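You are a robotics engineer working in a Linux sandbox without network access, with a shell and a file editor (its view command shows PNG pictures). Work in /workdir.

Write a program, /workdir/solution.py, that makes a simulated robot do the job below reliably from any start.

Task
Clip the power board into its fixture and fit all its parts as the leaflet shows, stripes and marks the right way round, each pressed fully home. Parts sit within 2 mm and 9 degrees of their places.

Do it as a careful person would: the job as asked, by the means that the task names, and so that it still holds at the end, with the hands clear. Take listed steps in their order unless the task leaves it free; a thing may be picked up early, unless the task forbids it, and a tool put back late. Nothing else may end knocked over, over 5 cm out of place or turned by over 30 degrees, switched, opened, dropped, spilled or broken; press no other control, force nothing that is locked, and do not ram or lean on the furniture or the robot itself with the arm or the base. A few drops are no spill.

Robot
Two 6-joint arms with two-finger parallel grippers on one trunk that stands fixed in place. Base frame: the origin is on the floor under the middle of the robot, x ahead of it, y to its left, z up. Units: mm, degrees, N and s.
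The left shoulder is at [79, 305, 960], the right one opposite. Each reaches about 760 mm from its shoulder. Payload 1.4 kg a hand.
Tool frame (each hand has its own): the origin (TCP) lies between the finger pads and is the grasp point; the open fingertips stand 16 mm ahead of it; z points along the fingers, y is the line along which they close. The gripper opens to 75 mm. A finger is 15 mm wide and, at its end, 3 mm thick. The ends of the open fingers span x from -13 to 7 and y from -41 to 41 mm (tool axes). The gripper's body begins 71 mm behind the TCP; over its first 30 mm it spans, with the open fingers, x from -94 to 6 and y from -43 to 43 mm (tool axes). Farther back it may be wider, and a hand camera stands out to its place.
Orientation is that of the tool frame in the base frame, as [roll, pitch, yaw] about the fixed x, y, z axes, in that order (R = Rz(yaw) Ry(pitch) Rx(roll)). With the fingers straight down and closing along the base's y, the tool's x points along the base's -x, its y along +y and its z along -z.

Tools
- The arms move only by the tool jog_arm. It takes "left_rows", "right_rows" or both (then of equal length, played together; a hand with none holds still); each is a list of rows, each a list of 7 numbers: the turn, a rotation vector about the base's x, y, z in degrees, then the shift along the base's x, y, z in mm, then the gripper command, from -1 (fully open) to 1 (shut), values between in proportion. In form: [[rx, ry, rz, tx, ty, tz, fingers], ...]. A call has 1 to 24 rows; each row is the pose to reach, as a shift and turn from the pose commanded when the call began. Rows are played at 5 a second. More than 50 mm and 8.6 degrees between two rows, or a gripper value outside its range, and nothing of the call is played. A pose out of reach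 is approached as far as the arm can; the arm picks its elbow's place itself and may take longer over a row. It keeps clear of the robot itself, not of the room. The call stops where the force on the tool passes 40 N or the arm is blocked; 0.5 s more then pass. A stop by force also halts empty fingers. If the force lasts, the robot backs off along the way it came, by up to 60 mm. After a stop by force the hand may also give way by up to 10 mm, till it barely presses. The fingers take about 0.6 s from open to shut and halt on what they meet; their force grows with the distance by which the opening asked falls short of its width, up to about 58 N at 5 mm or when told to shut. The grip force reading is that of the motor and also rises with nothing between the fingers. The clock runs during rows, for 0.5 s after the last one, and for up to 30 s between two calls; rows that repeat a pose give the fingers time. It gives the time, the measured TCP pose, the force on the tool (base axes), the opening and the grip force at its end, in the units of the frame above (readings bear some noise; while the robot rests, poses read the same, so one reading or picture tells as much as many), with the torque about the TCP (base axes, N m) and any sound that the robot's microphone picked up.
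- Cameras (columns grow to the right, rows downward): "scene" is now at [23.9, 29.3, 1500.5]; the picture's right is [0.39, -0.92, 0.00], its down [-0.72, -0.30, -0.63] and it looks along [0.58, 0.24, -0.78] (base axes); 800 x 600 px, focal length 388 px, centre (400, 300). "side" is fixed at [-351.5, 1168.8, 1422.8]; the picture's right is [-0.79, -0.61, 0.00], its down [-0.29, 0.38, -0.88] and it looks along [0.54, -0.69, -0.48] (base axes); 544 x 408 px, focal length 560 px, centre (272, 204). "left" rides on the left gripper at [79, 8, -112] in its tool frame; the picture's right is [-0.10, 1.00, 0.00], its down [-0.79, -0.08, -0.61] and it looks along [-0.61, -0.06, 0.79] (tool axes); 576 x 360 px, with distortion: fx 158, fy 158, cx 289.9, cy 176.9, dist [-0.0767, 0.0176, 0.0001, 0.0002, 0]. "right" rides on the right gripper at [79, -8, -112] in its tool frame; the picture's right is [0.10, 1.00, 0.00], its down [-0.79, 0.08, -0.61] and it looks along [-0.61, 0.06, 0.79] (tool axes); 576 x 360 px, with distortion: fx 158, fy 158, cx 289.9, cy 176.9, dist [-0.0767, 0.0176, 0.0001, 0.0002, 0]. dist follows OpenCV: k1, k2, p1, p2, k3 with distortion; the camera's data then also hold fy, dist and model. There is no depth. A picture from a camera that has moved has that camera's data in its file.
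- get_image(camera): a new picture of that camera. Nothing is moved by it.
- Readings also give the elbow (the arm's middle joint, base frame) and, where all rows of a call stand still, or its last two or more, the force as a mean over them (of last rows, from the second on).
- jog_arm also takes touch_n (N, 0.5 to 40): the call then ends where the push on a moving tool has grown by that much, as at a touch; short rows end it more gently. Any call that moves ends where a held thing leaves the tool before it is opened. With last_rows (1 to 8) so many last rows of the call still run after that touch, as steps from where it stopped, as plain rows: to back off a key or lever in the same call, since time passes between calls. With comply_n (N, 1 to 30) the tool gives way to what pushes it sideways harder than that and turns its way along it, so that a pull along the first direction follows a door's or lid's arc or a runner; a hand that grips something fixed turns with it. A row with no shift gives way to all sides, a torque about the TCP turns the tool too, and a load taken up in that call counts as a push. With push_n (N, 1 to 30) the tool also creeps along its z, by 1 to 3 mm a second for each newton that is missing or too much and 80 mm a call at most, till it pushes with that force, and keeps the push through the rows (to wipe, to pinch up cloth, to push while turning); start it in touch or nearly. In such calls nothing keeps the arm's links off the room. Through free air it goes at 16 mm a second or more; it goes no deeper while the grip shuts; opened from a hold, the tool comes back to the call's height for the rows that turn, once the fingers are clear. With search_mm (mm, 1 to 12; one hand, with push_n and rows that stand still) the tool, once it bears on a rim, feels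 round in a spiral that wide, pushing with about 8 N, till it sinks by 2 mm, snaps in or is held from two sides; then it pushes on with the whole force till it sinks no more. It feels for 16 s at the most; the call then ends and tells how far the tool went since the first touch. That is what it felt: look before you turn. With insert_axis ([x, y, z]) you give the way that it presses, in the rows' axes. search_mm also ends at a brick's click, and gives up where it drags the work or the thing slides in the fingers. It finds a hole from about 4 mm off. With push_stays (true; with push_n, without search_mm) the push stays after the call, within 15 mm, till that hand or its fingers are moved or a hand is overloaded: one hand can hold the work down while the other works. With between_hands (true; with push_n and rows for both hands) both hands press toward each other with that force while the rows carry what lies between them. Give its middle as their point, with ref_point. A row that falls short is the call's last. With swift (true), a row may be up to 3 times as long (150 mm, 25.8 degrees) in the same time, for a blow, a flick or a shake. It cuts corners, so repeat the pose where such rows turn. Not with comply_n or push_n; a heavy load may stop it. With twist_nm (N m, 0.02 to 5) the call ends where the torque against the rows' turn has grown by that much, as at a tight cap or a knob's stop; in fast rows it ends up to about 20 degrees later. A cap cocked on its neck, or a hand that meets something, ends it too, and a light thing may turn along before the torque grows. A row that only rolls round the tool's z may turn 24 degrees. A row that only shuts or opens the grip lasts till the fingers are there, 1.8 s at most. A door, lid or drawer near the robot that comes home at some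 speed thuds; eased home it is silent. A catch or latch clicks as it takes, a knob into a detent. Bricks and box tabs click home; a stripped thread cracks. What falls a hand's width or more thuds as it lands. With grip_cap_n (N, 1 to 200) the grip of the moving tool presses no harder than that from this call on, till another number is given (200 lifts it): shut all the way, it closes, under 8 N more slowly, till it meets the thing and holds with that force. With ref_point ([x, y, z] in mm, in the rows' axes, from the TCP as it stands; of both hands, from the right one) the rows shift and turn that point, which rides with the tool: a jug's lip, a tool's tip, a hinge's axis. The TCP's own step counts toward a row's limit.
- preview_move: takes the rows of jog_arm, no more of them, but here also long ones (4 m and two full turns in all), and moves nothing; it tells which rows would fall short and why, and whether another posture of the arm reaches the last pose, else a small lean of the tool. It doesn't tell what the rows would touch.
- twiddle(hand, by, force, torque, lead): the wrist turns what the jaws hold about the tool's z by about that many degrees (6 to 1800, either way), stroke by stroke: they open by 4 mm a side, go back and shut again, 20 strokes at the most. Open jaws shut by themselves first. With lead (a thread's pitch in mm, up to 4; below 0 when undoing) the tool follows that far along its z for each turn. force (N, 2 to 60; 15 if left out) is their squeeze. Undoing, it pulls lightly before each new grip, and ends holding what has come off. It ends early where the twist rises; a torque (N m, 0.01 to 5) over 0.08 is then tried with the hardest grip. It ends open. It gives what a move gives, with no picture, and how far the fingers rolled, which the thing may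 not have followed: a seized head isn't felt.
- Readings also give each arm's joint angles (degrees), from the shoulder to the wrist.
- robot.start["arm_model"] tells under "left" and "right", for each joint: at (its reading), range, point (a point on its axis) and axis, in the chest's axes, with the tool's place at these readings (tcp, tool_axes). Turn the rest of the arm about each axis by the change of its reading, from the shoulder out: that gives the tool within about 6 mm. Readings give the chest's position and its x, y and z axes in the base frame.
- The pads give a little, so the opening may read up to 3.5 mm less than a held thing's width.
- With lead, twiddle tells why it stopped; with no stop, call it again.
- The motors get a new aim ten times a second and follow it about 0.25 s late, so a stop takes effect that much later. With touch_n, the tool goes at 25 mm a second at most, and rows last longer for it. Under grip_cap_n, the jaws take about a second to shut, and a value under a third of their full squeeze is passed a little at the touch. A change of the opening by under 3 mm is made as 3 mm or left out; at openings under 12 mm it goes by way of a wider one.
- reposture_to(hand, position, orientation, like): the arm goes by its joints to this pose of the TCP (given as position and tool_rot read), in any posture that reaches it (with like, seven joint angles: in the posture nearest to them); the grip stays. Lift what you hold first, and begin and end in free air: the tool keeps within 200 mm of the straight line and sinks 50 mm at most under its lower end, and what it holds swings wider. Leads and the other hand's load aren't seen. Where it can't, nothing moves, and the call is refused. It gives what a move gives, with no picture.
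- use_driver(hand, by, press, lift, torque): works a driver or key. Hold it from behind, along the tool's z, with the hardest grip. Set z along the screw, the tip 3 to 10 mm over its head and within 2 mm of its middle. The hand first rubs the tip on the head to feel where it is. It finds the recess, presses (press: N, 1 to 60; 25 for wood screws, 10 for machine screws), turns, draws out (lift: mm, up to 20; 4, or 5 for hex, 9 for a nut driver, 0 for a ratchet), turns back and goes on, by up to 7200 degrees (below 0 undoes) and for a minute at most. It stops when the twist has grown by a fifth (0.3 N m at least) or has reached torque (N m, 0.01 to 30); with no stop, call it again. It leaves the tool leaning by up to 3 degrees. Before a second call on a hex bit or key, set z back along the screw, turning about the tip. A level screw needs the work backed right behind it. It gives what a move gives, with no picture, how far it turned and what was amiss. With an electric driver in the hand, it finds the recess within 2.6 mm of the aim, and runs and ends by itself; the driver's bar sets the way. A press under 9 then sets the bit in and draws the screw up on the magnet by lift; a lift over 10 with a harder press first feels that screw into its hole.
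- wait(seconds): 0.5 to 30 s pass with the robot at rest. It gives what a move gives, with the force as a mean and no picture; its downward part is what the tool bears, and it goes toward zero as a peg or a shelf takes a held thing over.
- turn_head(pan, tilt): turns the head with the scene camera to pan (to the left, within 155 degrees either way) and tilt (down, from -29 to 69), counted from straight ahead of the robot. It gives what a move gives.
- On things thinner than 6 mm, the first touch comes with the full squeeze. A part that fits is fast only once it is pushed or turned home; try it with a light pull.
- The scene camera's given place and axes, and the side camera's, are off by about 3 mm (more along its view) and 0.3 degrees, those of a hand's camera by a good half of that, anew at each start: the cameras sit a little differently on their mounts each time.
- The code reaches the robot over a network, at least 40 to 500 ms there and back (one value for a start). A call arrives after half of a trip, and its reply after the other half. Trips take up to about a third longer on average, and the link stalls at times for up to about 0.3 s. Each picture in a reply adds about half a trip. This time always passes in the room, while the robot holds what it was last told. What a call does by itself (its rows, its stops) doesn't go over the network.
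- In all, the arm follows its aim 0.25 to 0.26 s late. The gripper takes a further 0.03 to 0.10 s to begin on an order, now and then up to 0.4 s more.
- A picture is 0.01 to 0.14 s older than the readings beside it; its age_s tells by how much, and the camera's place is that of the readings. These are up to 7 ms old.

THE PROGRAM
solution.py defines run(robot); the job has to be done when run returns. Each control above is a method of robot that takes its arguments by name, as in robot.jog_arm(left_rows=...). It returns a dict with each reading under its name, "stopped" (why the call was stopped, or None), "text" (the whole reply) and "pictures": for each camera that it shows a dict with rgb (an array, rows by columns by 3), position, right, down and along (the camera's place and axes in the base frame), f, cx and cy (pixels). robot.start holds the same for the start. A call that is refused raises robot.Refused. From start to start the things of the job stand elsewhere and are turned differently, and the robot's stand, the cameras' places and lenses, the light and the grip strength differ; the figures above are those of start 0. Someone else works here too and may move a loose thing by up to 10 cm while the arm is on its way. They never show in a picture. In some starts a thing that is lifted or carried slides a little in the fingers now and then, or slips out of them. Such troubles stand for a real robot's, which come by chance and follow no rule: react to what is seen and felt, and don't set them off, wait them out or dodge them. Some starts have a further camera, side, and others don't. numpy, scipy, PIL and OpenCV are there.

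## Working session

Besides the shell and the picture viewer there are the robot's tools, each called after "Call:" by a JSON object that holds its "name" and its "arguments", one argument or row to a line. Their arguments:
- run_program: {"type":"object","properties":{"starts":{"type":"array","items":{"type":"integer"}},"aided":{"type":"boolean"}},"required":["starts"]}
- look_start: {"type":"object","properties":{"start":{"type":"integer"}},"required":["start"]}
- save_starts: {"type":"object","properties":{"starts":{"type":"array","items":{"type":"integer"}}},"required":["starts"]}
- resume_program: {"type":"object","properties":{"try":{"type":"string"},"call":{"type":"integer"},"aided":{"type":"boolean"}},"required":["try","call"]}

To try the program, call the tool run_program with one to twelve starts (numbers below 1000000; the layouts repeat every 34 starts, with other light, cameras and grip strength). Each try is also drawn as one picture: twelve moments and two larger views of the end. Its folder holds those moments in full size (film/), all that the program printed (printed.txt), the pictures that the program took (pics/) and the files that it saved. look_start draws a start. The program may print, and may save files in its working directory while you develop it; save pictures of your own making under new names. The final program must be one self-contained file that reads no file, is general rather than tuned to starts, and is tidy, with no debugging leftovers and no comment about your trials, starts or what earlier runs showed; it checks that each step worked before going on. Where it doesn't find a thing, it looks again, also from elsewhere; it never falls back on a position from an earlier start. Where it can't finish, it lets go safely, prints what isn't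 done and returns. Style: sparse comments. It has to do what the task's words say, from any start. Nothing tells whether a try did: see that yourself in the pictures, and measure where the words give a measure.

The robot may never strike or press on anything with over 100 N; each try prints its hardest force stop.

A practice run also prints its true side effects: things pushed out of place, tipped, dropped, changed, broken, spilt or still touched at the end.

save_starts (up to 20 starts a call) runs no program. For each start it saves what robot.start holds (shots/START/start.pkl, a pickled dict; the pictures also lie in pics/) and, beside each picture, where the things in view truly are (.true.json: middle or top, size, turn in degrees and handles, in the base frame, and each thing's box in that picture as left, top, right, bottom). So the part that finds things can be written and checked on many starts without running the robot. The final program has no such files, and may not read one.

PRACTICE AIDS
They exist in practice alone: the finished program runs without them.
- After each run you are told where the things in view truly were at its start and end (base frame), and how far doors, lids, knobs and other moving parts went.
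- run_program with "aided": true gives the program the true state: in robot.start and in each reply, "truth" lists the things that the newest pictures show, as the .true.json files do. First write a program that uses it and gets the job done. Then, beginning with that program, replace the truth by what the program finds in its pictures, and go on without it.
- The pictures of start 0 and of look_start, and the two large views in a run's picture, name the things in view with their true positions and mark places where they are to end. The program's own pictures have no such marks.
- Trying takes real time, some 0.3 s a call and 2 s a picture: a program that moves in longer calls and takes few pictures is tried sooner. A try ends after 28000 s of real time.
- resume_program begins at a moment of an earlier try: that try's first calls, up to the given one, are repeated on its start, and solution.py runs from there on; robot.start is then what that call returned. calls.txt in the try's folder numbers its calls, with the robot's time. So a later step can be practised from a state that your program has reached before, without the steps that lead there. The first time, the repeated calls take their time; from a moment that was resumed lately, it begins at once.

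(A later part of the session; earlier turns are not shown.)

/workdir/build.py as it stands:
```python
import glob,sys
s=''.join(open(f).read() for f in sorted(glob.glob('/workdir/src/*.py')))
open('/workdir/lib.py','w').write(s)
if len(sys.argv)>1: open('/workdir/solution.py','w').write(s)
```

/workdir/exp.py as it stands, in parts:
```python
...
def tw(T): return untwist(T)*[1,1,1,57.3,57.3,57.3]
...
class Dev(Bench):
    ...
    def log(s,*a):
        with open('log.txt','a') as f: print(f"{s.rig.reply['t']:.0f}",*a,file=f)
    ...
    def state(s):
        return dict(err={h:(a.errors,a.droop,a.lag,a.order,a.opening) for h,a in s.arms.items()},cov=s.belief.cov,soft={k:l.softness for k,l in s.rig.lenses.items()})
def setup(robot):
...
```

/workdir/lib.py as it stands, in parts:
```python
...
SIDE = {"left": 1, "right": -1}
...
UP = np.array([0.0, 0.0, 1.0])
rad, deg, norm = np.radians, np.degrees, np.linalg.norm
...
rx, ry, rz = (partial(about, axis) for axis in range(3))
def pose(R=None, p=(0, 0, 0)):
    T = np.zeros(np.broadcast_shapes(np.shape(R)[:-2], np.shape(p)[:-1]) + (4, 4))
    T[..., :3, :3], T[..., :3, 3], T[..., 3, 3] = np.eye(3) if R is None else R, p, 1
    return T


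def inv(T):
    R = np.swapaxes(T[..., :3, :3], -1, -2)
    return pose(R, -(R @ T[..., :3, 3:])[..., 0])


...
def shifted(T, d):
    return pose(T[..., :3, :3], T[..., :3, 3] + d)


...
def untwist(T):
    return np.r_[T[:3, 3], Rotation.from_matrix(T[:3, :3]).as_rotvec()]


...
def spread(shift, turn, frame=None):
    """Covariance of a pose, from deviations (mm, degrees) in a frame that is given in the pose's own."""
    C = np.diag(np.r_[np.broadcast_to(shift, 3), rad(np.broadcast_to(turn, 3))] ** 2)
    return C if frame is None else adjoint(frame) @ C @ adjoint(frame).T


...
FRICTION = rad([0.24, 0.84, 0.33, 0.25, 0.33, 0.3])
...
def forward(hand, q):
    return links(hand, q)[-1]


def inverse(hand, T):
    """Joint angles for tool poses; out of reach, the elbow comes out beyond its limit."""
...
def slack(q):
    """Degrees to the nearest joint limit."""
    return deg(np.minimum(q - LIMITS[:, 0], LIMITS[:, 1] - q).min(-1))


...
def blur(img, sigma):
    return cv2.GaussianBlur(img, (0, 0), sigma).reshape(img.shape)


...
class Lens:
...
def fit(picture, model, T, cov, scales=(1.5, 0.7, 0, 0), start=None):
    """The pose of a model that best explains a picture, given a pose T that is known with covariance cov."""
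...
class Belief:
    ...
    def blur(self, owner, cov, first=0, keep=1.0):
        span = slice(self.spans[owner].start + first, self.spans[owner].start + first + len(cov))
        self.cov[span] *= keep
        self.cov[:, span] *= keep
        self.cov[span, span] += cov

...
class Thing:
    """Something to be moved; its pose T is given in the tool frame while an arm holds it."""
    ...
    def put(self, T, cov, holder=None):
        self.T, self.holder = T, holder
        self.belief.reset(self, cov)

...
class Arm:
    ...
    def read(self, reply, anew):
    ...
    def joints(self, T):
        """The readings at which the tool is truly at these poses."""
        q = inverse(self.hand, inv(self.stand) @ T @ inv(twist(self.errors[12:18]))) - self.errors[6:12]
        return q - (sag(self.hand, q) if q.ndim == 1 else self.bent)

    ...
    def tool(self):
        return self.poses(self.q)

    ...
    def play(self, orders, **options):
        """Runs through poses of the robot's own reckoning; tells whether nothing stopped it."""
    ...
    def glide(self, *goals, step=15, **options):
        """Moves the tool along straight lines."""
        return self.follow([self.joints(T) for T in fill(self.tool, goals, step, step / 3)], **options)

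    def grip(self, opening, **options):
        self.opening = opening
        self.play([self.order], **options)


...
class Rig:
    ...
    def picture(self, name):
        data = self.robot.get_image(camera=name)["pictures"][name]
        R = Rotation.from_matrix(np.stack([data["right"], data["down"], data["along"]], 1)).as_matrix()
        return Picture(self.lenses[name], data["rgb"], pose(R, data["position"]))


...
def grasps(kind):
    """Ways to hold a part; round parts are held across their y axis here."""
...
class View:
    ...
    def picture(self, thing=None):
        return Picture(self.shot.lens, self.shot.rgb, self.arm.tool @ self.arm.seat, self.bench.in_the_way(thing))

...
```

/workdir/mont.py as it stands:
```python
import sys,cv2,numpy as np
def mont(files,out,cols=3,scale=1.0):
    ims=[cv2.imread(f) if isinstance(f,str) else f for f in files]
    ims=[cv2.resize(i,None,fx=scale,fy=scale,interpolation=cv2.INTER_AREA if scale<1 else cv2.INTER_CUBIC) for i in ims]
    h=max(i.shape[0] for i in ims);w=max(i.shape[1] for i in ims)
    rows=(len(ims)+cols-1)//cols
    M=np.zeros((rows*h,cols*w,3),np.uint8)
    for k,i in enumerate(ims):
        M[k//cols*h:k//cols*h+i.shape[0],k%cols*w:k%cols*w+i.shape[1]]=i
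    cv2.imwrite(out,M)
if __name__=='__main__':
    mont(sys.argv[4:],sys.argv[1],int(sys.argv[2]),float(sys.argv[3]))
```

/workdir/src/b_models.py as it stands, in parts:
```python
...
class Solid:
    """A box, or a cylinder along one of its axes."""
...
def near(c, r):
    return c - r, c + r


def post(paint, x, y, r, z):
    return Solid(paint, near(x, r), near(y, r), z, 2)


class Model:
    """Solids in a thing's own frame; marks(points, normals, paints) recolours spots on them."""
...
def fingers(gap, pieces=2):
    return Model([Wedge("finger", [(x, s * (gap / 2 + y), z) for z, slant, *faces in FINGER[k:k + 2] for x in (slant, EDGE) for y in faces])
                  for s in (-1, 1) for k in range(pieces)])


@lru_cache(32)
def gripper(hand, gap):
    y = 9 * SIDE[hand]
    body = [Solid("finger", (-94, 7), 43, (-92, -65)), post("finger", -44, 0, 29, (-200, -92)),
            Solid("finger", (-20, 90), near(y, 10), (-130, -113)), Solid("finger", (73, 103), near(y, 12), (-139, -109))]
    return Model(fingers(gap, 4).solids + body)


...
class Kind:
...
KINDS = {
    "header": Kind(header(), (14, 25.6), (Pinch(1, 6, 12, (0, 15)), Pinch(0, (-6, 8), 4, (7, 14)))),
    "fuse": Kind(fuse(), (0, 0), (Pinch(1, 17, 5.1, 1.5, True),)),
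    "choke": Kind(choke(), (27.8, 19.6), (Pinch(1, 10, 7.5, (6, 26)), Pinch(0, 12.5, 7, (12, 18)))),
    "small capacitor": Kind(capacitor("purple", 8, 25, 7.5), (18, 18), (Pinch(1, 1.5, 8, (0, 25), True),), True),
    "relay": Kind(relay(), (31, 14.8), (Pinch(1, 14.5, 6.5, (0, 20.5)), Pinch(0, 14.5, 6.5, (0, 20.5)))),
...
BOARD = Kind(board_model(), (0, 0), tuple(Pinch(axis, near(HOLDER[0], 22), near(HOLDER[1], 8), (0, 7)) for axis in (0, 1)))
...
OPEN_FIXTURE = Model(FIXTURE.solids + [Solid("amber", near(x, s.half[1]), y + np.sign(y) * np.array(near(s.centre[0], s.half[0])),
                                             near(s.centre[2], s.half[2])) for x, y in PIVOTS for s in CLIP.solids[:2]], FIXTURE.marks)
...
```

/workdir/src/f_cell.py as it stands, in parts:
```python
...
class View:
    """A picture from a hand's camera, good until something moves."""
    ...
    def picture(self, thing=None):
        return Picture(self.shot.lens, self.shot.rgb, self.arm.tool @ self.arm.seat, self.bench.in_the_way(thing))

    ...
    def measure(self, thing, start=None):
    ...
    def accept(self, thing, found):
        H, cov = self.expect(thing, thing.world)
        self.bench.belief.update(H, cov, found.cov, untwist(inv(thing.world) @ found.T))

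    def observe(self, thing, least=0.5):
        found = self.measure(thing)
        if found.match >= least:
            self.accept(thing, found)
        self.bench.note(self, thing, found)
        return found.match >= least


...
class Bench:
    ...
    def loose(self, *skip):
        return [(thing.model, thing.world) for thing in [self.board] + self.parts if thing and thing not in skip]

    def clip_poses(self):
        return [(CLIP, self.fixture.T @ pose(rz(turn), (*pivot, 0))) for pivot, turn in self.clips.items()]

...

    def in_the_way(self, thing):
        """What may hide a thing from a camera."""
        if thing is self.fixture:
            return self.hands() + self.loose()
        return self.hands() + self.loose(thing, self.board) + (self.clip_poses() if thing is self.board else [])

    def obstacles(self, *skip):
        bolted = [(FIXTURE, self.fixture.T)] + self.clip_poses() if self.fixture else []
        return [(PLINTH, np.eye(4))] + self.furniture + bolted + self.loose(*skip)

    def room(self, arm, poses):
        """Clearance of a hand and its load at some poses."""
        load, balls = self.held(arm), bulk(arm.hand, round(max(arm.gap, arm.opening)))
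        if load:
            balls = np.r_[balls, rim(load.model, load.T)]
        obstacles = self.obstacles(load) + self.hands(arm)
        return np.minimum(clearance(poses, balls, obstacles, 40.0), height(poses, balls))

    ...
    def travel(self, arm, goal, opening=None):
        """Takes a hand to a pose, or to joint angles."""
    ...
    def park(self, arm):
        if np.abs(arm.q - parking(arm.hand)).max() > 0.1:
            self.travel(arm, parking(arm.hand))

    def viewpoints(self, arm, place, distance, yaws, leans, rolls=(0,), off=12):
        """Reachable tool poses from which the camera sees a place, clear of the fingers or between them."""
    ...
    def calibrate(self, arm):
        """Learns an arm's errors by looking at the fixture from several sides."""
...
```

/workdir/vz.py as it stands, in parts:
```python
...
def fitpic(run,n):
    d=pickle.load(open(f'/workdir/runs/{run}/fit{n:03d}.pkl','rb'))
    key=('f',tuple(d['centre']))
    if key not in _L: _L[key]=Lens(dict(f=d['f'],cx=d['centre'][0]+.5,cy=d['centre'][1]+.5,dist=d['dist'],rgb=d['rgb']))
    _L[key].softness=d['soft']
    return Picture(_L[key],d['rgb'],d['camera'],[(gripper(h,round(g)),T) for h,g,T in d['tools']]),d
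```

View /workdir/v/a.png

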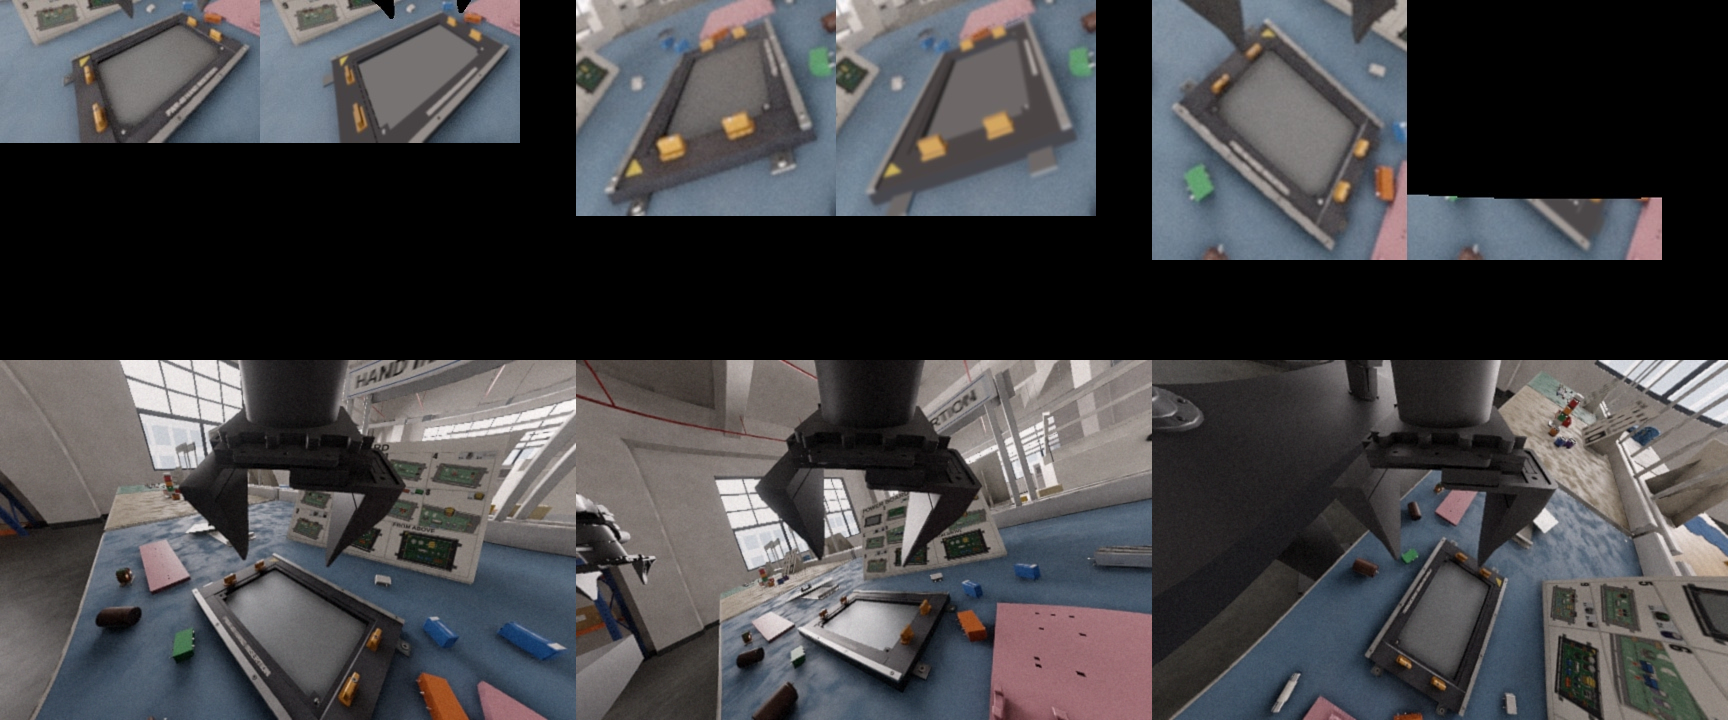

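```bash
cd /workdir && python - <<'E'
p='/workdir/src/b_models.py'; s=open(p).read()
s=s.replace('''def gripper(hand, gap):
    y = 9 * SIDE[hand]
    body = [Solid("finger", (-94, 7), 43, (-92, -65)), post("finger", -44, 0, 29, (-200, -92)),
            Solid("finger", (-20, 90), near(y, 10), (-130, -113)), Solid("finger", (73, 103), near(y, 12), (-139, -109))]
    return Model(fingers(gap, 4).solids + body)
''','''def gripper(hand, gap, camera=True):
    y = 9 * SIDE[hand]
    body = [Solid("finger", (-94, 7), 43, (-92, -65)), post("finger", -44, 0, 29, (-200, -92))]
    stalk = [Solid("finger", (-20, 90), near(y, 10), (-130, -113)), Solid("finger", (73, 103), near(y, 12), (-139, -109))]
    return Model(fingers(gap, 4).solids + body + stalk * camera)
''')
open(p,'w').write(s)
p='/workdir/src/f_cell.py'; s=open(p).read()
s=s.replace("self.bench.in_the_way(thing))","self.bench.in_the_way(thing, self.arm))")
s=s.replace('''    def in_the_way(self, thing):
        """What may hide a thing from a camera."""
        if thing is self.fixture:
            return self.hands() + self.loose()
        return self.hands() + self.loose(thing, self.board) + (self.clip_poses() if thing is self.board else [])
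''','''    def in_the_way(self, thing, arm):
        """What may hide a thing from an arm's camera."""
        hands = self.hands(arm) + [(gripper(arm.hand, round(arm.gap), False), arm.tool)]
        if thing is self.fixture:
            return hands + self.loose()
        return hands + self.loose(thing, self.board) + (self.clip_poses() if thing is self.board else [])
''')
open(p,'w').write(s)
s=open('vz.py').read().replace("gripper(h,round(g))","gripper(h,round(g),h!=d['hand'])");open('vz.py','w').write(s)
E
cat >> exp.py <<'E'
def dump(b,name='state.pkl'):
    r=b.rig.robot;b.rig.robot=None
    for t in [b.fixture,b.board]+b.parts:
        if t: t.kind=t.model=None
    for l in b.rig.lenses.values(): l.slopes_=None
    lenses=b.rig.lenses;b.rig.lenses={k:l.softness for k,l in lenses.items()};rep=b.rig.reply;b.rig.reply=None
    pickle.dump(b,open(name,'wb'))
    b.rig.robot=r;b.rig.lenses=lenses;b.rig.reply=rep;rekind(b)
def rekind(b):
    for t in [b.fixture,b.board]+b.parts:
        if t: t.kind=Kind(OPEN_FIXTURE,(0,0),()) if t.name=='fixture' else BOARD if t.name=='board' else KINDS[t.name];t.model=t.kind.model
def load(robot,name):
    b=pickle.load(open(name,'rb'));soft=b.rig.lenses;b.rig.robot=robot;b.rig.reply=robot.start;b.n=0
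    P=pickle.load(open('/workdir/'+name.split('/workdir/')[1].rsplit('/',1)[0]+'/lens.pkl','rb'))
    b.rig.lenses={k:Lens(P[k]) for k in soft}
    for k in soft: b.rig.lenses[k].softness=soft[k]
    pickle.dump(P,open('lens.pkl','wb'))
    rekind(b);return b
def txt(b): return [l for l in b.rig.reply['text'].split('\n') if l.split(':')[0] not in b.rig.reply and 'joints allow' not in l and 'stops so far' not in l]
def feasible(b,arm,G,T,skip,spare=14,up=30,tip=.8):
    W=T@G.T
    ok=(np.abs(W[:,2,1])<.4)&(W[:,2,2]<-.45);G=G[ok];W=W[ok]
    sl=np.minimum(slack(arm.joints(W)),slack(arm.joints(shifted(W,up*UP))));G=G[sl>3];sl=sl[sl>3]
    if not len(G): return G,sl
    gaps,tips=G.room(arm.hand,T,b.obstacles(*skip),spare)
    ok=(gaps>1.5)&(tips>tip);cost=G.weakness+2/np.maximum(gaps,1)**2+3/sl
    return G[ok],cost[ok]
E
cat > solution.py <<'E'
import sys; sys.path.insert(0,'/workdir')
from exp import *
def run(robot):
    pickle.dump(robot.start['pictures'],open('lens.pkl','wb'))
    b,tr=setup(robot)
    for a in list(b.arms.values())[::-1]:
        t=time.process_time()
        b.calibrate(a)
        b.log(a.hand,a.errors*np.r_[1,1,1,[57.3]*9,1,1,1,[57.3]*3,1,1,1,[57.3]*3],b.rig.lenses[a.hand].softness,deg(a.droop),time.process_time()-t)
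        V=b.viewpoints(a,b.fixture.T[:3,3],170,(-60,-30,0,30),(15,30,45))
        for T in V[::3]:
            b.travel(a,T);v=View(b,a);e=v.measure(b.fixture);b.log('check',round(e.match,2),tw(inv(b.fixture.T)@e.T),'miss',a.tool[:3,3]-T[:3,3]);v.accept(b.fixture,e)
        if a.hand=='right': b.park(a)
    t=[t for t in tr if t['name']=='power board'][0]
    B=b.board=Thing(b.belief,'board',BOARD,pose(rz(rad(t['yaw'])),np.array(t['centre'])-[0,0,8.7]),spread(4,(7,7,3)))
    a=b.arms['left']
    for d in (230,180):
        V=b.viewpoints(a,B.middle,d,(0,),(15,25,35,45));b.travel(a,V[0]);View(b,a).observe(B);b.log(tw(B.T))
    dump(b)
E
python build.py
```

```text
(no output)
```

Call:
{"name": "run_program", "arguments": {
  "starts": [17],
  "aided": true
}}

```text
start 17: the program ran to its end; ended at 96 s after 53 calls; force stops 0; side effects: none; picture: runs/012_start17/film.png
truly, at the start (base frame, mm): power board middle [608.0, 369.0, 764.0], turned -36.0 degrees; signal header middle [605.0, -150.0, 746.0], turned 17.0 degrees; small capacitor middle [217.0, -422.0, 748.0], turned 177.0 degrees; small capacitor middle [251.0, -343.0, 748.0], turned -71.0 degrees; board relay middle [574.0, -304.0, 753.0], turned 47.0 degrees; board relay middle [525.0, -223.0, 753.0], turned -139.0 degrees; ring choke middle [318.0, 232.0, 756.0], turned -114.0 degrees; transformer middle [280.0, -301.0, 760.0], turned -69.0 degrees; three-way terminal middle [331.0, 23.0, 747.0], turned 63.0 degrees; four-way terminal middle [442.0, -216.0, 747.0], turned 20.0 degrees; large capacitor middle [274.0, -38.0, 752.0], turned -55.0 degrees; large capacitor middle [296.0, 126.0, 752.0], turned -107.0 degrees; finned regulator middle [599.0, -404.0, 751.0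], turned -30.0 degrees; cartridge fuse middle [270.0, -229.0, 745.0], turned 95.0 degrees; front right swing clip middle [402.0, -147.0, 759.0], turned to 0.0 degrees (shut 0.0, open 90.0); front left swing clip middle [435.0, 68.0, 759.0], turned to 0.0 degrees (shut 0.0, open 90.0)
truly, at the end (base frame, mm): power board middle [608.0, 369.0, 764.0], turned -36.0 degrees; signal header middle [605.0, -150.0, 746.0], turned 17.0 degrees; small capacitor middle [217.0, -422.0, 748.0], turned 177.0 degrees; small capacitor middle [251.0, -343.0, 748.0], turned -71.0 degrees; board relay middle [574.0, -304.0, 753.0], turned 47.0 degrees; board relay middle [525.0, -223.0, 753.0], turned -139.0 degrees; ring choke middle [318.0, 232.0, 756.0], turned -114.0 degrees; transformer middle [280.0, -301.0, 760.0], turned -69.0 degrees; three-way terminal middle [331.0, 23.0, 747.0], turned 63.0 degrees; four-way terminal middle [442.0, -216.0, 747.0], turned 20.0 degrees; large capacitor middle [274.0, -38.0, 752.0], turned -55.0 degrees; large capacitor middle [296.0, 126.0, 752.0], turned -107.0 degrees; finned regulator middle [599.0, -404.0, 751.0], turned -30.0 degrees; cartridge fuse middle [270.0, -229.0, 745.0], turned 95.0 degrees; board rest middle [584.0, 279.0, 748.0], turned -96.0 degrees; narrow kitting plate middle [387.0, 274.0, 744.0], turned -99.0 degrees
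truly, parts that move: front right swing clip turns from 0 (shut) to 90 (open) degrees: 0 at the start, 0 to 0 on the way, 0 at the end; front left swing clip turns from 0 (shut) to 90 (open) degrees: 0 at the start, 0 to 0 on the way, 0 at the end; back right swing clip turns from 0 (shut) to 90 (open) degrees: 0 at the start, 0 to 0 on the way, 0 at the end; back left swing clip turns from 0 (shut) to 90 (open) degrees: 0 at the start, 0 to 0 on the way, 0 at the end
```

```bash
cd /workdir && R=$(ls -d runs/* | tail -1); cat $R/log.txt; tail -2 $R/calls.txt; rm -f v/*.png; python mont.py v/a.png 3 1 $(ls $R/fit*.jpg | tail -6)
```

```text
14 see 1 right fixture 0.8
17 see 2 right fixture 0.71
21 see 3 right fixture 0.86
25 see 4 right fixture 0.73
28 see 5 right fixture 0.81
31 see 6 right fixture 0.59
36 see 7 right fixture 0.68
36 right [10.84 -4.28  2.33 -0.35 -0.31  0.3  -0.89 -0.09  0.18  2.27 -2.05  2.68 -0.04 -0.11 -0.11 -0.01 -0.04  0.03 -0.62 -1.69 -0.55  0.08  0.01  0.06] 0.75 [-0.01  0.08 -0.21  0.06  0.02  0.01] 1.775168778
38 check 0.68 [-0.05 -0.39 -0.54 -0.06 -0.14 -0.09] miss [-1.72 -0.3  -0.84]
43 check 0.66 [-0.41 -1.17 -0.35 -0.01 -0.17 -0.01] miss [ 0.31 -1.93 -2.41]
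46 check 0.73 [ 1.43 -0.19  0.36 -0.12 -0.05  0.01] miss [-0.63  1.97 -0.48]
48 check 0.57 [ 0.3   0.62  0.8   0.28 -0.01  0.01] miss [ 0.48 -0.12 -0.11]
59 see 8 left fixture 0.75
62 see 9 left fixture 0.84
65 see 10 left fixture 0.83
68 see 11 left fixture 0.85
70 see 12 left fixture 0.84
76 see 13 left fixture 0.87
78 see 14 left fixture 0.86
78 left [ 5.8   4.77  6.25  0.58 -0.99 -0.07 -0.55 -0.21  0.8  -0.23 -2.07  0.32  0.5  -0.23  0.37  0.06  0.12  0.14 -1.33 -1.27  1.05 -0.07 -0.11 -0.09] 1.1 [ 0.02 -0.15 -0.01  0.12  0.01  0.02] 1.7872278439999993
84 check 0.81 [-0.26 -0.93 -1.14 -0.13 -0.09 -0.08] miss [-2.98 -2.3   2.34]
87 check 0.67 [-0.77 -0.52  0.13 -0.22  0.11  0.09] miss [-2.92 -1.49 -2.37]
90 check 0.61 [ 0.01 -0.27 -0.37 -0.02 -0.14  0.09] miss [-0.94 -0.21 -1.06]
94 see 15 left board 0.9
94 [607.84 370.83 757.81  -6.75  -1.45 -35.7 ]
95 see 16 left board 0.85
95 [607.42 370.14 757.21  -6.89  -1.5  -35.8 ]
52 95.3 s jog_arm
53 95.6 s get_image
```

View /workdir/v/a.png

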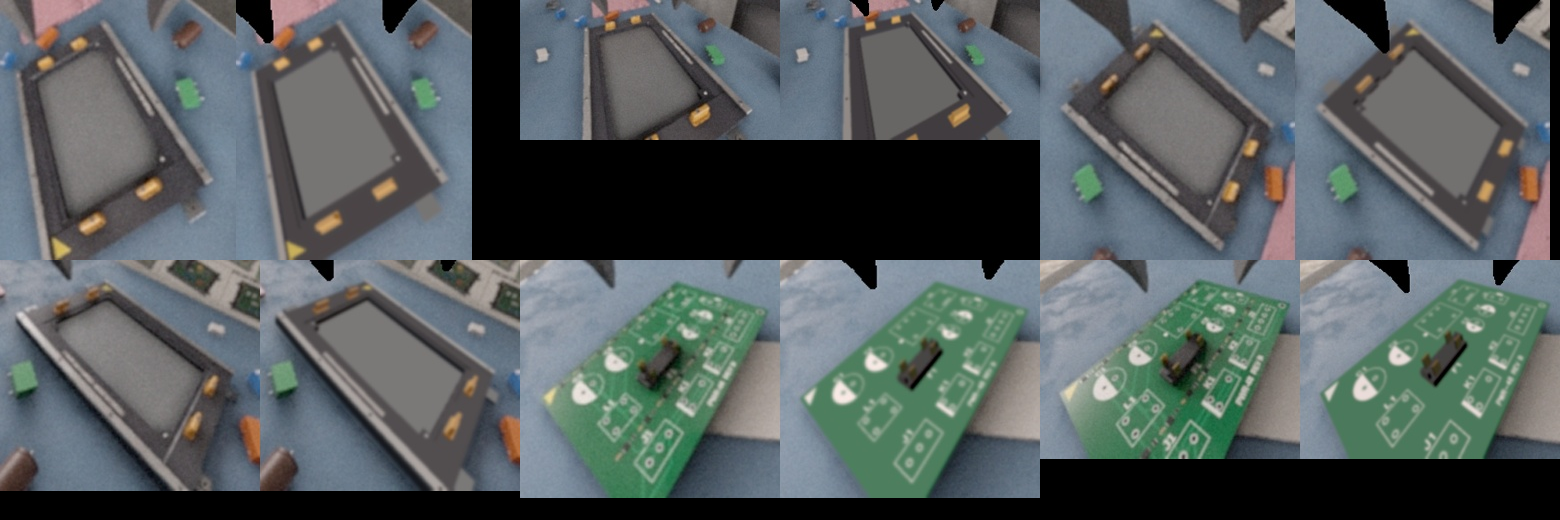

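```bash
cd /workdir && cat > solution.py <<'E'
import sys; sys.path.insert(0,'/workdir')
from exp import *
def run(robot):
    b=load(robot,'/workdir/runs/012_start17/state.pkl');a=b.arms['left'];B=b.board
    goal=b.fixture.T@pose(None,(0,0,-.2))
    G,c=feasible(b,a,grasps(BOARD),goal,[B])
    G.weakness=c
    gaps,_=G.room('left',B.T,[(B.model,B.T)],10);G=G[gaps>.7]
    G,c=feasible(b,a,G,B.T,[B]);b.log(len(G),np.sort(c)[:5])
    k=np.argmin(c);g=G.T[k];w=G.width[k];b.log(w,tw(g),deg(a.joints(B.T@g)),deg(a.joints(goal@g)))
    b.travel(a,shifted(B.T@g,25*UP),w+20);View(b,a).observe(B)
    a.glide(B.T@g,B.T@g,step=8);b.log('miss',tw(inv(B.T@g)@a.tool),a.force,txt(b))
    View(b,a).observe(B);b.log('rel',tw(inv(B.T@g)@a.tool))
    a.grip(0);b.log('gap',a.gap,a.force,b.rig.reply['left_grasp_force'])
    B.put(inv(a.tool)@B.T,spread(2,3),a)
    a.glide(shifted(a.tool,45*UP),step=10);b.log('gap',a.gap,txt(b))
    View(b,a).observe(B);b.log('held',tw(B.T@g))
    b.travel(a,shifted(goal,30*UP)@inv(B.T))
    v=View(b,a);v.observe(B);v.observe(b.fixture);b.log('held',tw(B.T@g),'off',tw(inv(goal)@B.world))
    dump(b)
E
```

```text
(no output)
```

Call:
{"name": "resume_program", "arguments": {
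  "try": "012_start17",
  "call": 53,
  "aided": true
}}

```text
start 17: the program ran to its end; ended at 108 s after 9 calls; force stops 0; side effects: pb board is still touched; picture: runs/013_start17/film.png
truly, at the start (base frame, mm): power board middle [608.0, 369.0, 764.0], turned -36.0 degrees; signal header middle [605.0, -150.0, 746.0], turned 17.0 degrees; small capacitor middle [217.0, -422.0, 748.0], turned 177.0 degrees; small capacitor middle [251.0, -343.0, 748.0], turned -71.0 degrees; board relay middle [574.0, -304.0, 753.0], turned 47.0 degrees; board relay middle [525.0, -223.0, 753.0], turned -139.0 degrees; ring choke middle [318.0, 232.0, 756.0], turned -114.0 degrees; transformer middle [280.0, -301.0, 760.0], turned -69.0 degrees; three-way terminal middle [331.0, 23.0, 747.0], turned 63.0 degrees; four-way terminal middle [442.0, -216.0, 747.0], turned 20.0 degrees; large capacitor middle [274.0, -38.0, 752.0], turned -55.0 degrees; large capacitor middle [296.0, 126.0, 752.0], turned -107.0 degrees; finned regulator middle [599.0, -404.0, 751.0], turned -30.0 degrees; cartridge fuse middle [270.0, -229.0, 745.0], turned 95.0 degrees; front right swing clip middle [402.0, -147.0, 759.0], turned to 0.0 degrees (shut 0.0, open 90.0); front left swing clip middle [435.0, 68.0, 759.0], turned to 0.0 degrees (shut 0.0, open 90.0)
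truly, at the end (base frame, mm): power board middle [448.0, -41.0, 785.0], turned -98.0 degrees; signal header middle [605.0, -150.0, 746.0], turned 17.0 degrees; small capacitor middle [217.0, -422.0, 748.0], turned 177.0 degrees; small capacitor middle [251.0, -343.0, 748.0], turned -71.0 degrees; board relay middle [574.0, -304.0, 753.0], turned 47.0 degrees; board relay middle [525.0, -223.0, 753.0], turned -139.0 degrees; ring choke middle [318.0, 232.0, 756.0], turned -114.0 degrees; transformer middle [280.0, -301.0, 760.0], turned -69.0 degrees; three-way terminal middle [331.0, 23.0, 747.0], turned 63.0 degrees; four-way terminal middle [442.0, -216.0, 747.0], turned 20.0 degrees; large capacitor middle [274.0, -38.0, 752.0], turned -55.0 degrees; large capacitor middle [296.0, 126.0, 752.0], turned -107.0 degrees; finned regulator middle [599.0, -404.0, 751.0], turned -30.0 degrees; cartridge fuse middle [270.0, -229.0, 745.0], turned 95.0 degrees; front left swing clip middle [435.0, 68.0, 759.0], turned to 0.0 degrees (shut 0.0, open 90.0); back left swing clip middle [498.0, 59.0, 759.0], turned to 0.0 degrees (shut 0.0, open 90.0)
truly, parts that move: front right swing clip turns from 0 (shut) to 90 (open) degrees: 0 at the start, 0 to 0 on the way, 0 at the end; front left swing clip turns from 0 (shut) to 90 (open) degrees: 0 at the start, 0 to 0 on the way, 0 at the end; back right swing clip turns from 0 (shut) to 90 (open) degrees: 0 at the start, 0 to 0 on the way, 0 at the end; back left swing clip turns from 0 (shut) to 90 (open) degrees: 0 at the start, 0 to 0 on the way, 0 at the end
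```

```bash
cd /workdir && cat > last.sh <<'E'
R=$(ls -d runs/* | tail -1); echo $R; cat $R/log.txt; tail -1 $R/calls.txt; rm -f v/*.png; python mont.py v/a.png 3 1 $(ls $R/fit*.jpg | tail -${1:-6})
E
sh last.sh
```

```text
runs/013_start17
96 35 [1.06 1.08 1.09 1.09 1.09]
96 16 [-35.95  -7.    17.73   0.   150.01   0.  ] [-14.83  57.18  70.02  33.94 -27.19 -44.9 ] [ 34.66  53.11  76.61  35.41 -25.82 -61.13]
98 see 1 left board 0.89
100 miss [-2.05 -0.59 -0.73 -0.13  0.04  0.12] [-0.8 -0.4  1.1] []
100 see 2 left board 0.88
100 rel [-1.53  0.21 -1.14 -0.19  0.1   0.04]
102 gap 15.0 [ 0.1  0.  -0.2] 50.3
103 gap 15.0 []
103 see 3 left board 0.88
103 held [ 1.34  0.16  1.31  0.18 -0.01  0.13]
107 see 4 left board 0.86
107 see 5 left fixture 0.63
107 held [ 1.47  0.14  1.07  0.06 -0.11  0.14] off [-2.98 -2.89 26.73 -0.73  0.25  0.28]
62 107.5 s get_image
```

View /workdir/v/a.png

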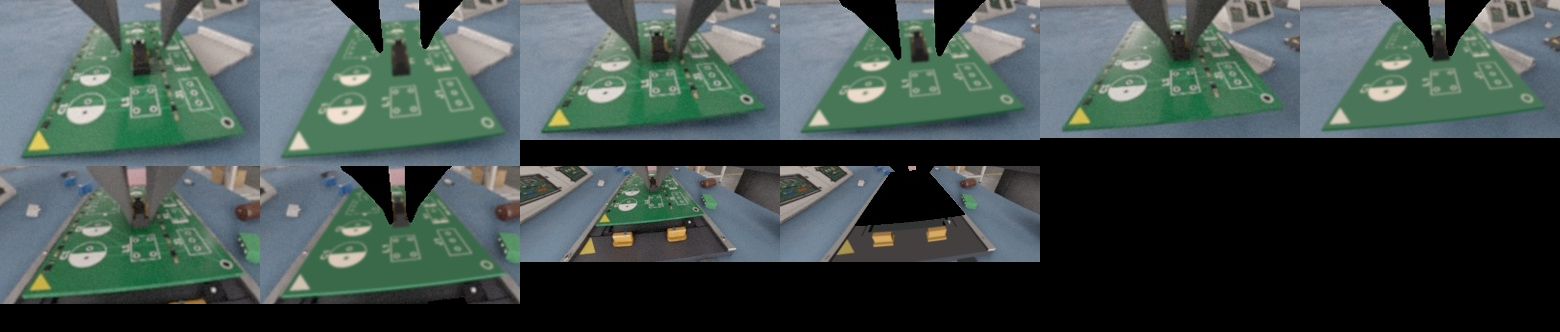

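```bash
cd /workdir && cat > solution.py <<'E'
import sys; sys.path.insert(0,'/workdir')
from exp import *
def run(robot):
    b=load(robot,'/workdir/runs/013_start17/state.pkl');a=b.arms['left'];B=b.board
    goal=b.fixture.T@pose(None,(0,0,-.2))
    def at(dx,dy,dz): return goal@pose(None,(dx,dy,dz))@inv(B.T)
    def st(tag,look=True):
        s=tw(inv(goal)@B.world)
        b.log(tag,s,a.force,'lead',a.order[:3,3]-a.reading[:3,3],txt(b))
        if look: v=View(b,a);b.belief.blur(B,spread(.3,.5));v.observe(B);v.observe(b.fixture);b.log('   seen',tw(inv(goal)@B.world))
    a.glide(at(0,0,8),at(0,0,8),step=8);st('hover')
    for k in range(3):
        a.glide(at(0,0,-4),step=3,touch_n=8);st('touch')
        a.glide(at(0,0,7),step=6)
    a.glide(at(2,2,7),at(2,2,-4),step=3,touch_n=8);st('touch off')
    a.play([a.order]*2,push_n=12,search_mm=5,insert_axis=[0,0,-1]);st('search')
    a.glide(at(0,0,7),step=6)
    a.glide(at(-2,1,7),at(-2,1,-4),step=3,touch_n=8);st('touch off')
    a.play([a.order]*2,push_n=12,search_mm=5,insert_axis=[0,0,-1]);st('search')
    a.grip(30);B.put(B.world,spread(1,.7));a.glide(shifted(a.tool,25*UP));View(b,a).observe(B);View(b,a).observe(b.fixture);b.log(tw(inv(goal)@B.T))
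    dump(b)
E
```

```text
(no output)
```

Call:
{"name": "resume_program", "arguments": {
  "try": "013_start17",
  "call": 62,
  "aided": true
}}

```text
start 17: the program ran to its end; ended at 171 s after 24 calls; force stops 0; side effects: pb board is still touched; picture: runs/014_start17/film.png
truly, at the start (base frame, mm): power board middle [608.0, 369.0, 764.0], turned -36.0 degrees; signal header middle [605.0, -150.0, 746.0], turned 17.0 degrees; small capacitor middle [217.0, -422.0, 748.0], turned 177.0 degrees; small capacitor middle [251.0, -343.0, 748.0], turned -71.0 degrees; board relay middle [574.0, -304.0, 753.0], turned 47.0 degrees; board relay middle [525.0, -223.0, 753.0], turned -139.0 degrees; ring choke middle [318.0, 232.0, 756.0], turned -114.0 degrees; transformer middle [280.0, -301.0, 760.0], turned -69.0 degrees; three-way terminal middle [331.0, 23.0, 747.0], turned 63.0 degrees; four-way terminal middle [442.0, -216.0, 747.0], turned 20.0 degrees; large capacitor middle [274.0, -38.0, 752.0], turned -55.0 degrees; large capacitor middle [296.0, 126.0, 752.0], turned -107.0 degrees; finned regulator middle [599.0, -404.0, 751.0], turned -30.0 degrees; cartridge fuse middle [270.0, -229.0, 745.0], turned 95.0 degrees; front right swing clip middle [402.0, -147.0, 759.0], turned to 0.0 degrees (shut 0.0, open 90.0); front left swing clip middle [435.0, 68.0, 759.0], turned to 0.0 degrees (shut 0.0, open 90.0)
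truly, at the end (base frame, mm): power board middle [450.0, -43.0, 760.0], turned -99.0 degrees; signal header middle [605.0, -150.0, 746.0], turned 17.0 degrees; small capacitor middle [217.0, -422.0, 748.0], turned 177.0 degrees; small capacitor middle [251.0, -343.0, 748.0], turned -71.0 degrees; board relay middle [574.0, -304.0, 753.0], turned 47.0 degrees; board relay middle [525.0, -223.0, 753.0], turned -139.0 degrees; ring choke middle [318.0, 232.0, 756.0], turned -114.0 degrees; transformer middle [280.0, -301.0, 760.0], turned -69.0 degrees; three-way terminal middle [331.0, 23.0, 747.0], turned 63.0 degrees; four-way terminal middle [442.0, -216.0, 747.0], turned 20.0 degrees; large capacitor middle [274.0, -38.0, 752.0], turned -55.0 degrees; large capacitor middle [296.0, 126.0, 752.0], turned -107.0 degrees; finned regulator middle [599.0, -404.0, 751.0], turned -30.0 degrees; cartridge fuse middle [270.0, -229.0, 745.0], turned 95.0 degrees; front left swing clip middle [435.0, 68.0, 759.0], turned to 0.0 degrees (shut 0.0, open 90.0); back left swing clip middle [498.0, 59.0, 759.0], turned to 0.0 degrees (shut 0.0, open 90.0)
truly, parts that move: front right swing clip turns from 0 (shut) to 90 (open) degrees: 0 at the start, 0 to 0 on the way, 0 at the end; front left swing clip turns from 0 (shut) to 90 (open) degrees: 0 at the start, 0 to 0 on the way, 0 at the end; back left swing clip turns from 0 (shut) to 90 (open) degrees: 0 at the start, 0 to 0 on the way, 0 at the end
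```

```bash
cd /workdir && sh last.sh | grep -v ' see '
```

```text
runs/014_start17
109 hover [-2.76 -0.77  6.92 -0.29  0.49  0.43] [ 0.4  0.  -0.8] lead [-1.09 -1.63 -5.84] []
109    seen [-3.05 -0.69  6.84 -0.31  0.4   0.43]
112 touch [-1.62 -1.64  4.38 -0.57  0.    0.3 ] [-1.4 -0.2  3.1] lead [ -1.19  -2.   -14.65] []
112    seen [-1.77 -1.64  4.58 -0.8   0.14  0.31]
116 touch [-1.47 -1.55  4.66 -0.46 -0.03  0.28] [-1.3  0.9  3. ] lead [ -0.26  -0.83 -15.07] []
116    seen [-1.57 -1.49  4.64 -0.76  0.21  0.29]
120 touch [-1.42 -0.88  4.04 -0.5   0.11  0.44] [-0.3  0.6  2.6] lead [ -1.14  -1.09 -14.45] []
120    seen [-1.63 -1.15  3.94 -0.84  0.58  0.44]
124 touch off [-1.58 -1.44  3.8  -0.85  0.58  0.34] [-2.2  2.2  5.2] lead [  0.04  -4.36 -14.34] []
124    seen [-1.69 -1.35  3.85 -0.86  0.69  0.36]
142 search [ 1.09 -0.18  1.88  1.11 -0.87  0.4 ] [3.5 1.6 8.7] lead [0. 0. 0.] []
142    seen [-5.67  1.11  1.64  0.83  0.22  0.21]
147 touch off [-7.18  1.45  0.98  0.1   0.55  0.56] [1.2 0.4 1.1] lead [0. 0. 0.] []
147    seen [-6.18  0.53  1.22  0.11  0.2   0.37]
167 search [-2.53 -1.78  3.48  2.51 -0.97 -0.02] [ 2.9 -0.4  7.3] lead [0. 0. 0.] []
167    seen [-1.29 -0.79  3.77  2.64 -0.16  0.09]
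170 [-1.72 -0.84  1.16  0.26 -0.01 -0.14]
86 170.5 s get_image
```

```bash
cd /workdir && cat > solution.py <<'E'
import sys; sys.path.insert(0,'/workdir')
from exp import *
def run(robot):
    b=load(robot,'/workdir/runs/014_start17/state.pkl');a=b.arms['left'];B=b.board
    b.log([k for k in robot.start if not k.startswith(('left','right'))])
    b.travel(a,shifted(a.tool,35*UP));View(b,a).observe(B)
    out=[]
    def cam():
        v=View(b,a);e=fit(v.picture(B),B.model,B.T,spread(3,1),(1,0,0));return inv(e.T)@v.picture(B).camera
    c0=inverse('left',a.order)
    for j,st in ((0,.12),(1,.25),(2,.2),(4,.2)):
        for k in [*range(1,8),*range(6,-8,-1),*range(-6,1)]:
            c=c0.copy();c[j]+=rad(st*k);a.play([forward('left',c)])
            out.append(('ramp',j,deg(c),deg(a.q),cam() if j in(0,1) or k%2 else None,a.force))
    for j in (0,1,2):
      for n in (1,):
        for A in np.r_[np.arange(1,3.3,.2),-np.arange(1,3.3,.2)]*deg(FRICTION[j])*(1.3 if j!=1 else .8):
            q=a.q.copy();c=q+a.droop;p=c.copy();p[j]+=rad(A);a.play([forward('left',p)]*n+[forward('left',c)])
            out.append(('pulse',j,A,deg(a.q-q)))
    pickle.dump((out,a.errors,a.seat),open('out.pkl','wb'))
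E
cat > t21.py <<'E'
from vz import *
import glob
out,err,seat=pickle.load(open(sorted(glob.glob('runs/*/out.pkl'))[-1],'rb'))
for j in (0,1,2,4):
    O=[o for o in out if o[0]=='ramp' and o[1]==j];print('joint',j)
    c0,q0=O[0][2][j],O[0][3][j]
    print(' cmd ',np.array([o[2][j]-c0 for o in O]));print(' read',np.array([o[3][j]-c0 for o in O]))
    O=[o for o in O if o[4] is not None]
    q=rad(O[0][3]);C=forward('left',q)@seat;d=untwist(inv(C)@forward('left',q+1e-3*np.eye(6)[j])@seat)*1e3;w=np.r_[1,1,1,[150**2]*3]
    e=[]
    for o in O:
        pred=inv(C)@forward('left',rad(o[3]))@seat;seen=inv(O[0][4])@o[4];r=untwist(inv(pred)@seen);e.append(deg((r*w)@d/((d*w)@d)))
    print(' true-read',np.array(e))
for j in range(3):
    O=[o for o in out if o[0]=='pulse' and o[1]==j];print(j,np.array([o[2] for o in O]));print('  ',np.array([o[3][j] for o in O]))
E
```

```text
(no output)
```

Call:
{"name": "resume_program", "arguments": {
  "try": "014_start17",
  "call": 86,
  "aided": true
}}

```text
start 17: the program ran to its end; ended at 384 s after 270 calls; force stops 0; side effects: none; picture: runs/015_start17/film.png
truly, at the start (base frame, mm): power board middle [608.0, 369.0, 764.0], turned -36.0 degrees; signal header middle [605.0, -150.0, 746.0], turned 17.0 degrees; small capacitor middle [217.0, -422.0, 748.0], turned 177.0 degrees; small capacitor middle [251.0, -343.0, 748.0], turned -71.0 degrees; board relay middle [574.0, -304.0, 753.0], turned 47.0 degrees; board relay middle [525.0, -223.0, 753.0], turned -139.0 degrees; ring choke middle [318.0, 232.0, 756.0], turned -114.0 degrees; transformer middle [280.0, -301.0, 760.0], turned -69.0 degrees; three-way terminal middle [331.0, 23.0, 747.0], turned 63.0 degrees; four-way terminal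 middle [442.0, -216.0, 747.0], turned 20.0 degrees; large capacitor middle [274.0, -38.0, 752.0], turned -55.0 degrees; large capacitor middle [296.0, 126.0, 752.0], turned -107.0 degrees; finned regulator middle [599.0, -404.0, 751.0], turned -30.0 degrees; cartridge fuse middle [270.0, -229.0, 745.0], turned 95.0 degrees; front right swing clip middle [402.0, -147.0, 759.0], turned to 0.0 degrees (shut 0.0, open 90.0); front left swing clip middle [435.0, 68.0, 759.0], turned to 0.0 degrees (shut 0.0, open 90.0)
truly, at the end (base frame, mm): power board middle [450.0, -44.0, 760.0], turned -99.0 degrees; signal header middle [605.0, -150.0, 746.0], turned 17.0 degrees; small capacitor middle [217.0, -422.0, 748.0], turned 177.0 degrees; small capacitor middle [251.0, -343.0, 748.0], turned -71.0 degrees; board relay middle [574.0, -304.0, 753.0], turned 47.0 degrees; board relay middle [525.0, -223.0, 753.0], turned -139.0 degrees; ring choke middle [318.0, 232.0, 756.0], turned -114.0 degrees; transformer middle [280.0, -301.0, 760.0], turned -69.0 degrees; three-way terminal middle [331.0, 23.0, 747.0], turned 63.0 degrees; four-way terminal middle [442.0, -216.0, 747.0], turned 20.0 degrees; large capacitor middle [274.0, -38.0, 752.0], turned -55.0 degrees; large capacitor middle [296.0, 126.0, 752.0], turned -107.0 degrees; finned regulator middle [599.0, -404.0, 751.0], turned -30.0 degrees; cartridge fuse middle [270.0, -229.0, 745.0], turned 95.0 degrees; front left swing clip middle [435.0, 68.0, 759.0], turned to 0.0 degrees (shut 0.0, open 90.0); back left swing clip middle [498.0, 59.0, 759.0], turned to 0.0 degrees (shut 0.0, open 90.0)
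truly, parts that move: front right swing clip turns from 0 (shut) to 90 (open) degrees: 0 at the start, 0 to 0 on the way, 0 at the end; front left swing clip turns from 0 (shut) to 90 (open) degrees: 0 at the start, 0 to 0 on the way, 0 at the end; back left swing clip turns from 0 (shut) to 90 (open) degrees: 0 at the start, 0 to 0 on the way, 0 at the end
```

```bash
cd /workdir && sh last.sh | grep -v ' see '; python t21.py
```

```text
runs/015_start17
170 ['stopped', 'text', 't', 'chest position', 'chest axes', 'head pan, tilt', 'taken', 'truth', 'pictures', 'arm_model']
356 383.6 s jog_arm
joint 0
 cmd  [ 0.    0.12  0.24  0.36  0.48  0.6   0.72  0.6   0.48  0.36  0.24  0.12  0.   -0.12 -0.24 -0.36 -0.48 -0.6  -0.72 -0.84 -0.96 -0.84 -0.72 -0.6  -0.48 -0.36 -0.24 -0.12]
 read [ 0.29  0.35  0.38  0.62  0.77  0.9   0.89  0.89  0.86  0.88  0.83  0.68  0.71  0.58  0.54  0.5   0.5   0.34  0.18 -0.07 -0.09 -0.05 -0.07 -0.02  0.06  0.12  0.23  0.24]
 true-read [-0.    0.    0.01  0.01 -0.01  0.    0.    0.01  0.03 -0.    0.06  0.23  0.18  0.3   0.35  0.36  0.34  0.33  0.34  0.37  0.38  0.34  0.36  0.31  0.23  0.17  0.05  0.06]
joint 1
 cmd  [ 0.    0.25  0.5   0.75  1.    1.25  1.5   1.25  1.    0.75  0.5   0.25  0.   -0.25 -0.5  -0.75 -1.   -1.25 -1.5  -1.75 -2.   -1.75 -1.5  -1.25 -1.   -0.75 -0.5  -0.25]
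 read [ 1.61  1.61  1.59  1.59  1.65  1.67  1.69  1.72  1.78  1.69  1.71  1.61  1.65  1.63  1.63  1.31  1.21  1.02  0.53  0.29 -0.21 -0.2  -0.16 -0.07 -0.04 -0.04  0.01 -0.  ]
 true-read [-0.   -0.02 -0.01 -0.01 -0.03 -0.09  0.02 -0.05 -0.04 -0.02 -0.02  0.02 -0.01  0.02  0.04  0.06  0.03  0.06  0.03  0.04  0.06  0.04  0.07 -0.05 -0.04 -0.05 -0.1  -0.08]
joint 2
 cmd  [ 0.   0.2  0.4  0.6  0.8  1.   1.2  1.   0.8  0.6  0.4  0.2  0.  -0.2 -0.4 -0.6 -0.8 -1.  -1.2 -1.4 -1.6 -1.4 -1.2 -1.  -0.8 -0.6 -0.4 -0.2]
 read [2.79 2.87 2.83 3.44 3.56 3.69 3.81 3.69 3.84 3.46 3.04 3.09 3.17 3.07 2.8  2.28 2.29 2.3  1.81 1.92 1.44 1.59 1.6  2.3  2.27 2.43 2.63 2.46]
 true-read [-0.    0.02  0.01  0.01  0.01  0.03  0.02  0.03  0.06  0.03  0.05  0.1   0.04  0.05]
joint 4
 cmd  [ 0.   0.2  0.4  0.6  0.8  1.   1.2  1.   0.8  0.6  0.4  0.2  0.  -0.2 -0.4 -0.6 -0.8 -1.  -1.2 -1.4 -1.6 -1.4 -1.2 -1.  -0.8 -0.6 -0.4 -0.2]
 read [ 0.2   0.3   0.28  0.56  0.58  0.99  0.99  0.99  1.    0.77  0.81  0.82  0.82  0.49  0.45  0.43 -0.11 -0.09 -0.09 -0.31 -0.53 -0.53 -0.63 -0.5  -0.57 -0.52 -0.42 -0.42]
 true-read [-0.   -0.15 -0.14 -0.11 -0.04  0.    0.01 -0.02 -0.1  -0.03 -0.07 -0.09 -0.13 -0.11]
0 [ 0.31  0.37  0.44  0.5   0.56  0.62  0.69  0.75  0.81  0.87  0.94  1.   -0.31 -0.37 -0.44 -0.5  -0.56 -0.62 -0.69 -0.75 -0.81 -0.87 -0.94 -1.  ]
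   [ 0.4   0.52  0.49  0.19  0.02  0.09  0.04  0.05  0.05  0.02  0.03  0.11 -0.02  0.    0.01 -0.01  0.03 -0.04  0.03 -0.01  0.02 -0.01 -0.01  0.02]
1 [ 0.67  0.81  0.94  1.08  1.21  1.34  1.48  1.61  1.75  1.88  2.02  2.15 -0.67 -0.81 -0.94 -1.08 -1.21 -1.34 -1.48 -1.61 -1.75 -1.88 -2.02 -2.15]
   [-0.13 -0.14 -0.12 -0.02  0.02 -0.19 -0.15 -0.31 -0.15  0.01 -0.09  0.02 -0.05 -0.08 -0.08 -0.12 -0.15 -0.08 -0.13 -0.1  -0.08 -0.09 -0.21  0.  ]
2 [ 0.43  0.51  0.6   0.69  0.77  0.86  0.94  1.03  1.12  1.2   1.29  1.37 -0.43 -0.51 -0.6  -0.69 -0.77 -0.86 -0.94 -1.03 -1.12 -1.2  -1.29 -1.37]
   [ 0.27  0.32  0.06  0.31 -0.17  0.2   0.56  0.2   0.71  0.63  0.24  0.52  0.28  0.06  0.19 -0.01  0.02  0.16  0.   -0.01  0.02  0.06 -0.11  0.1 ]
```

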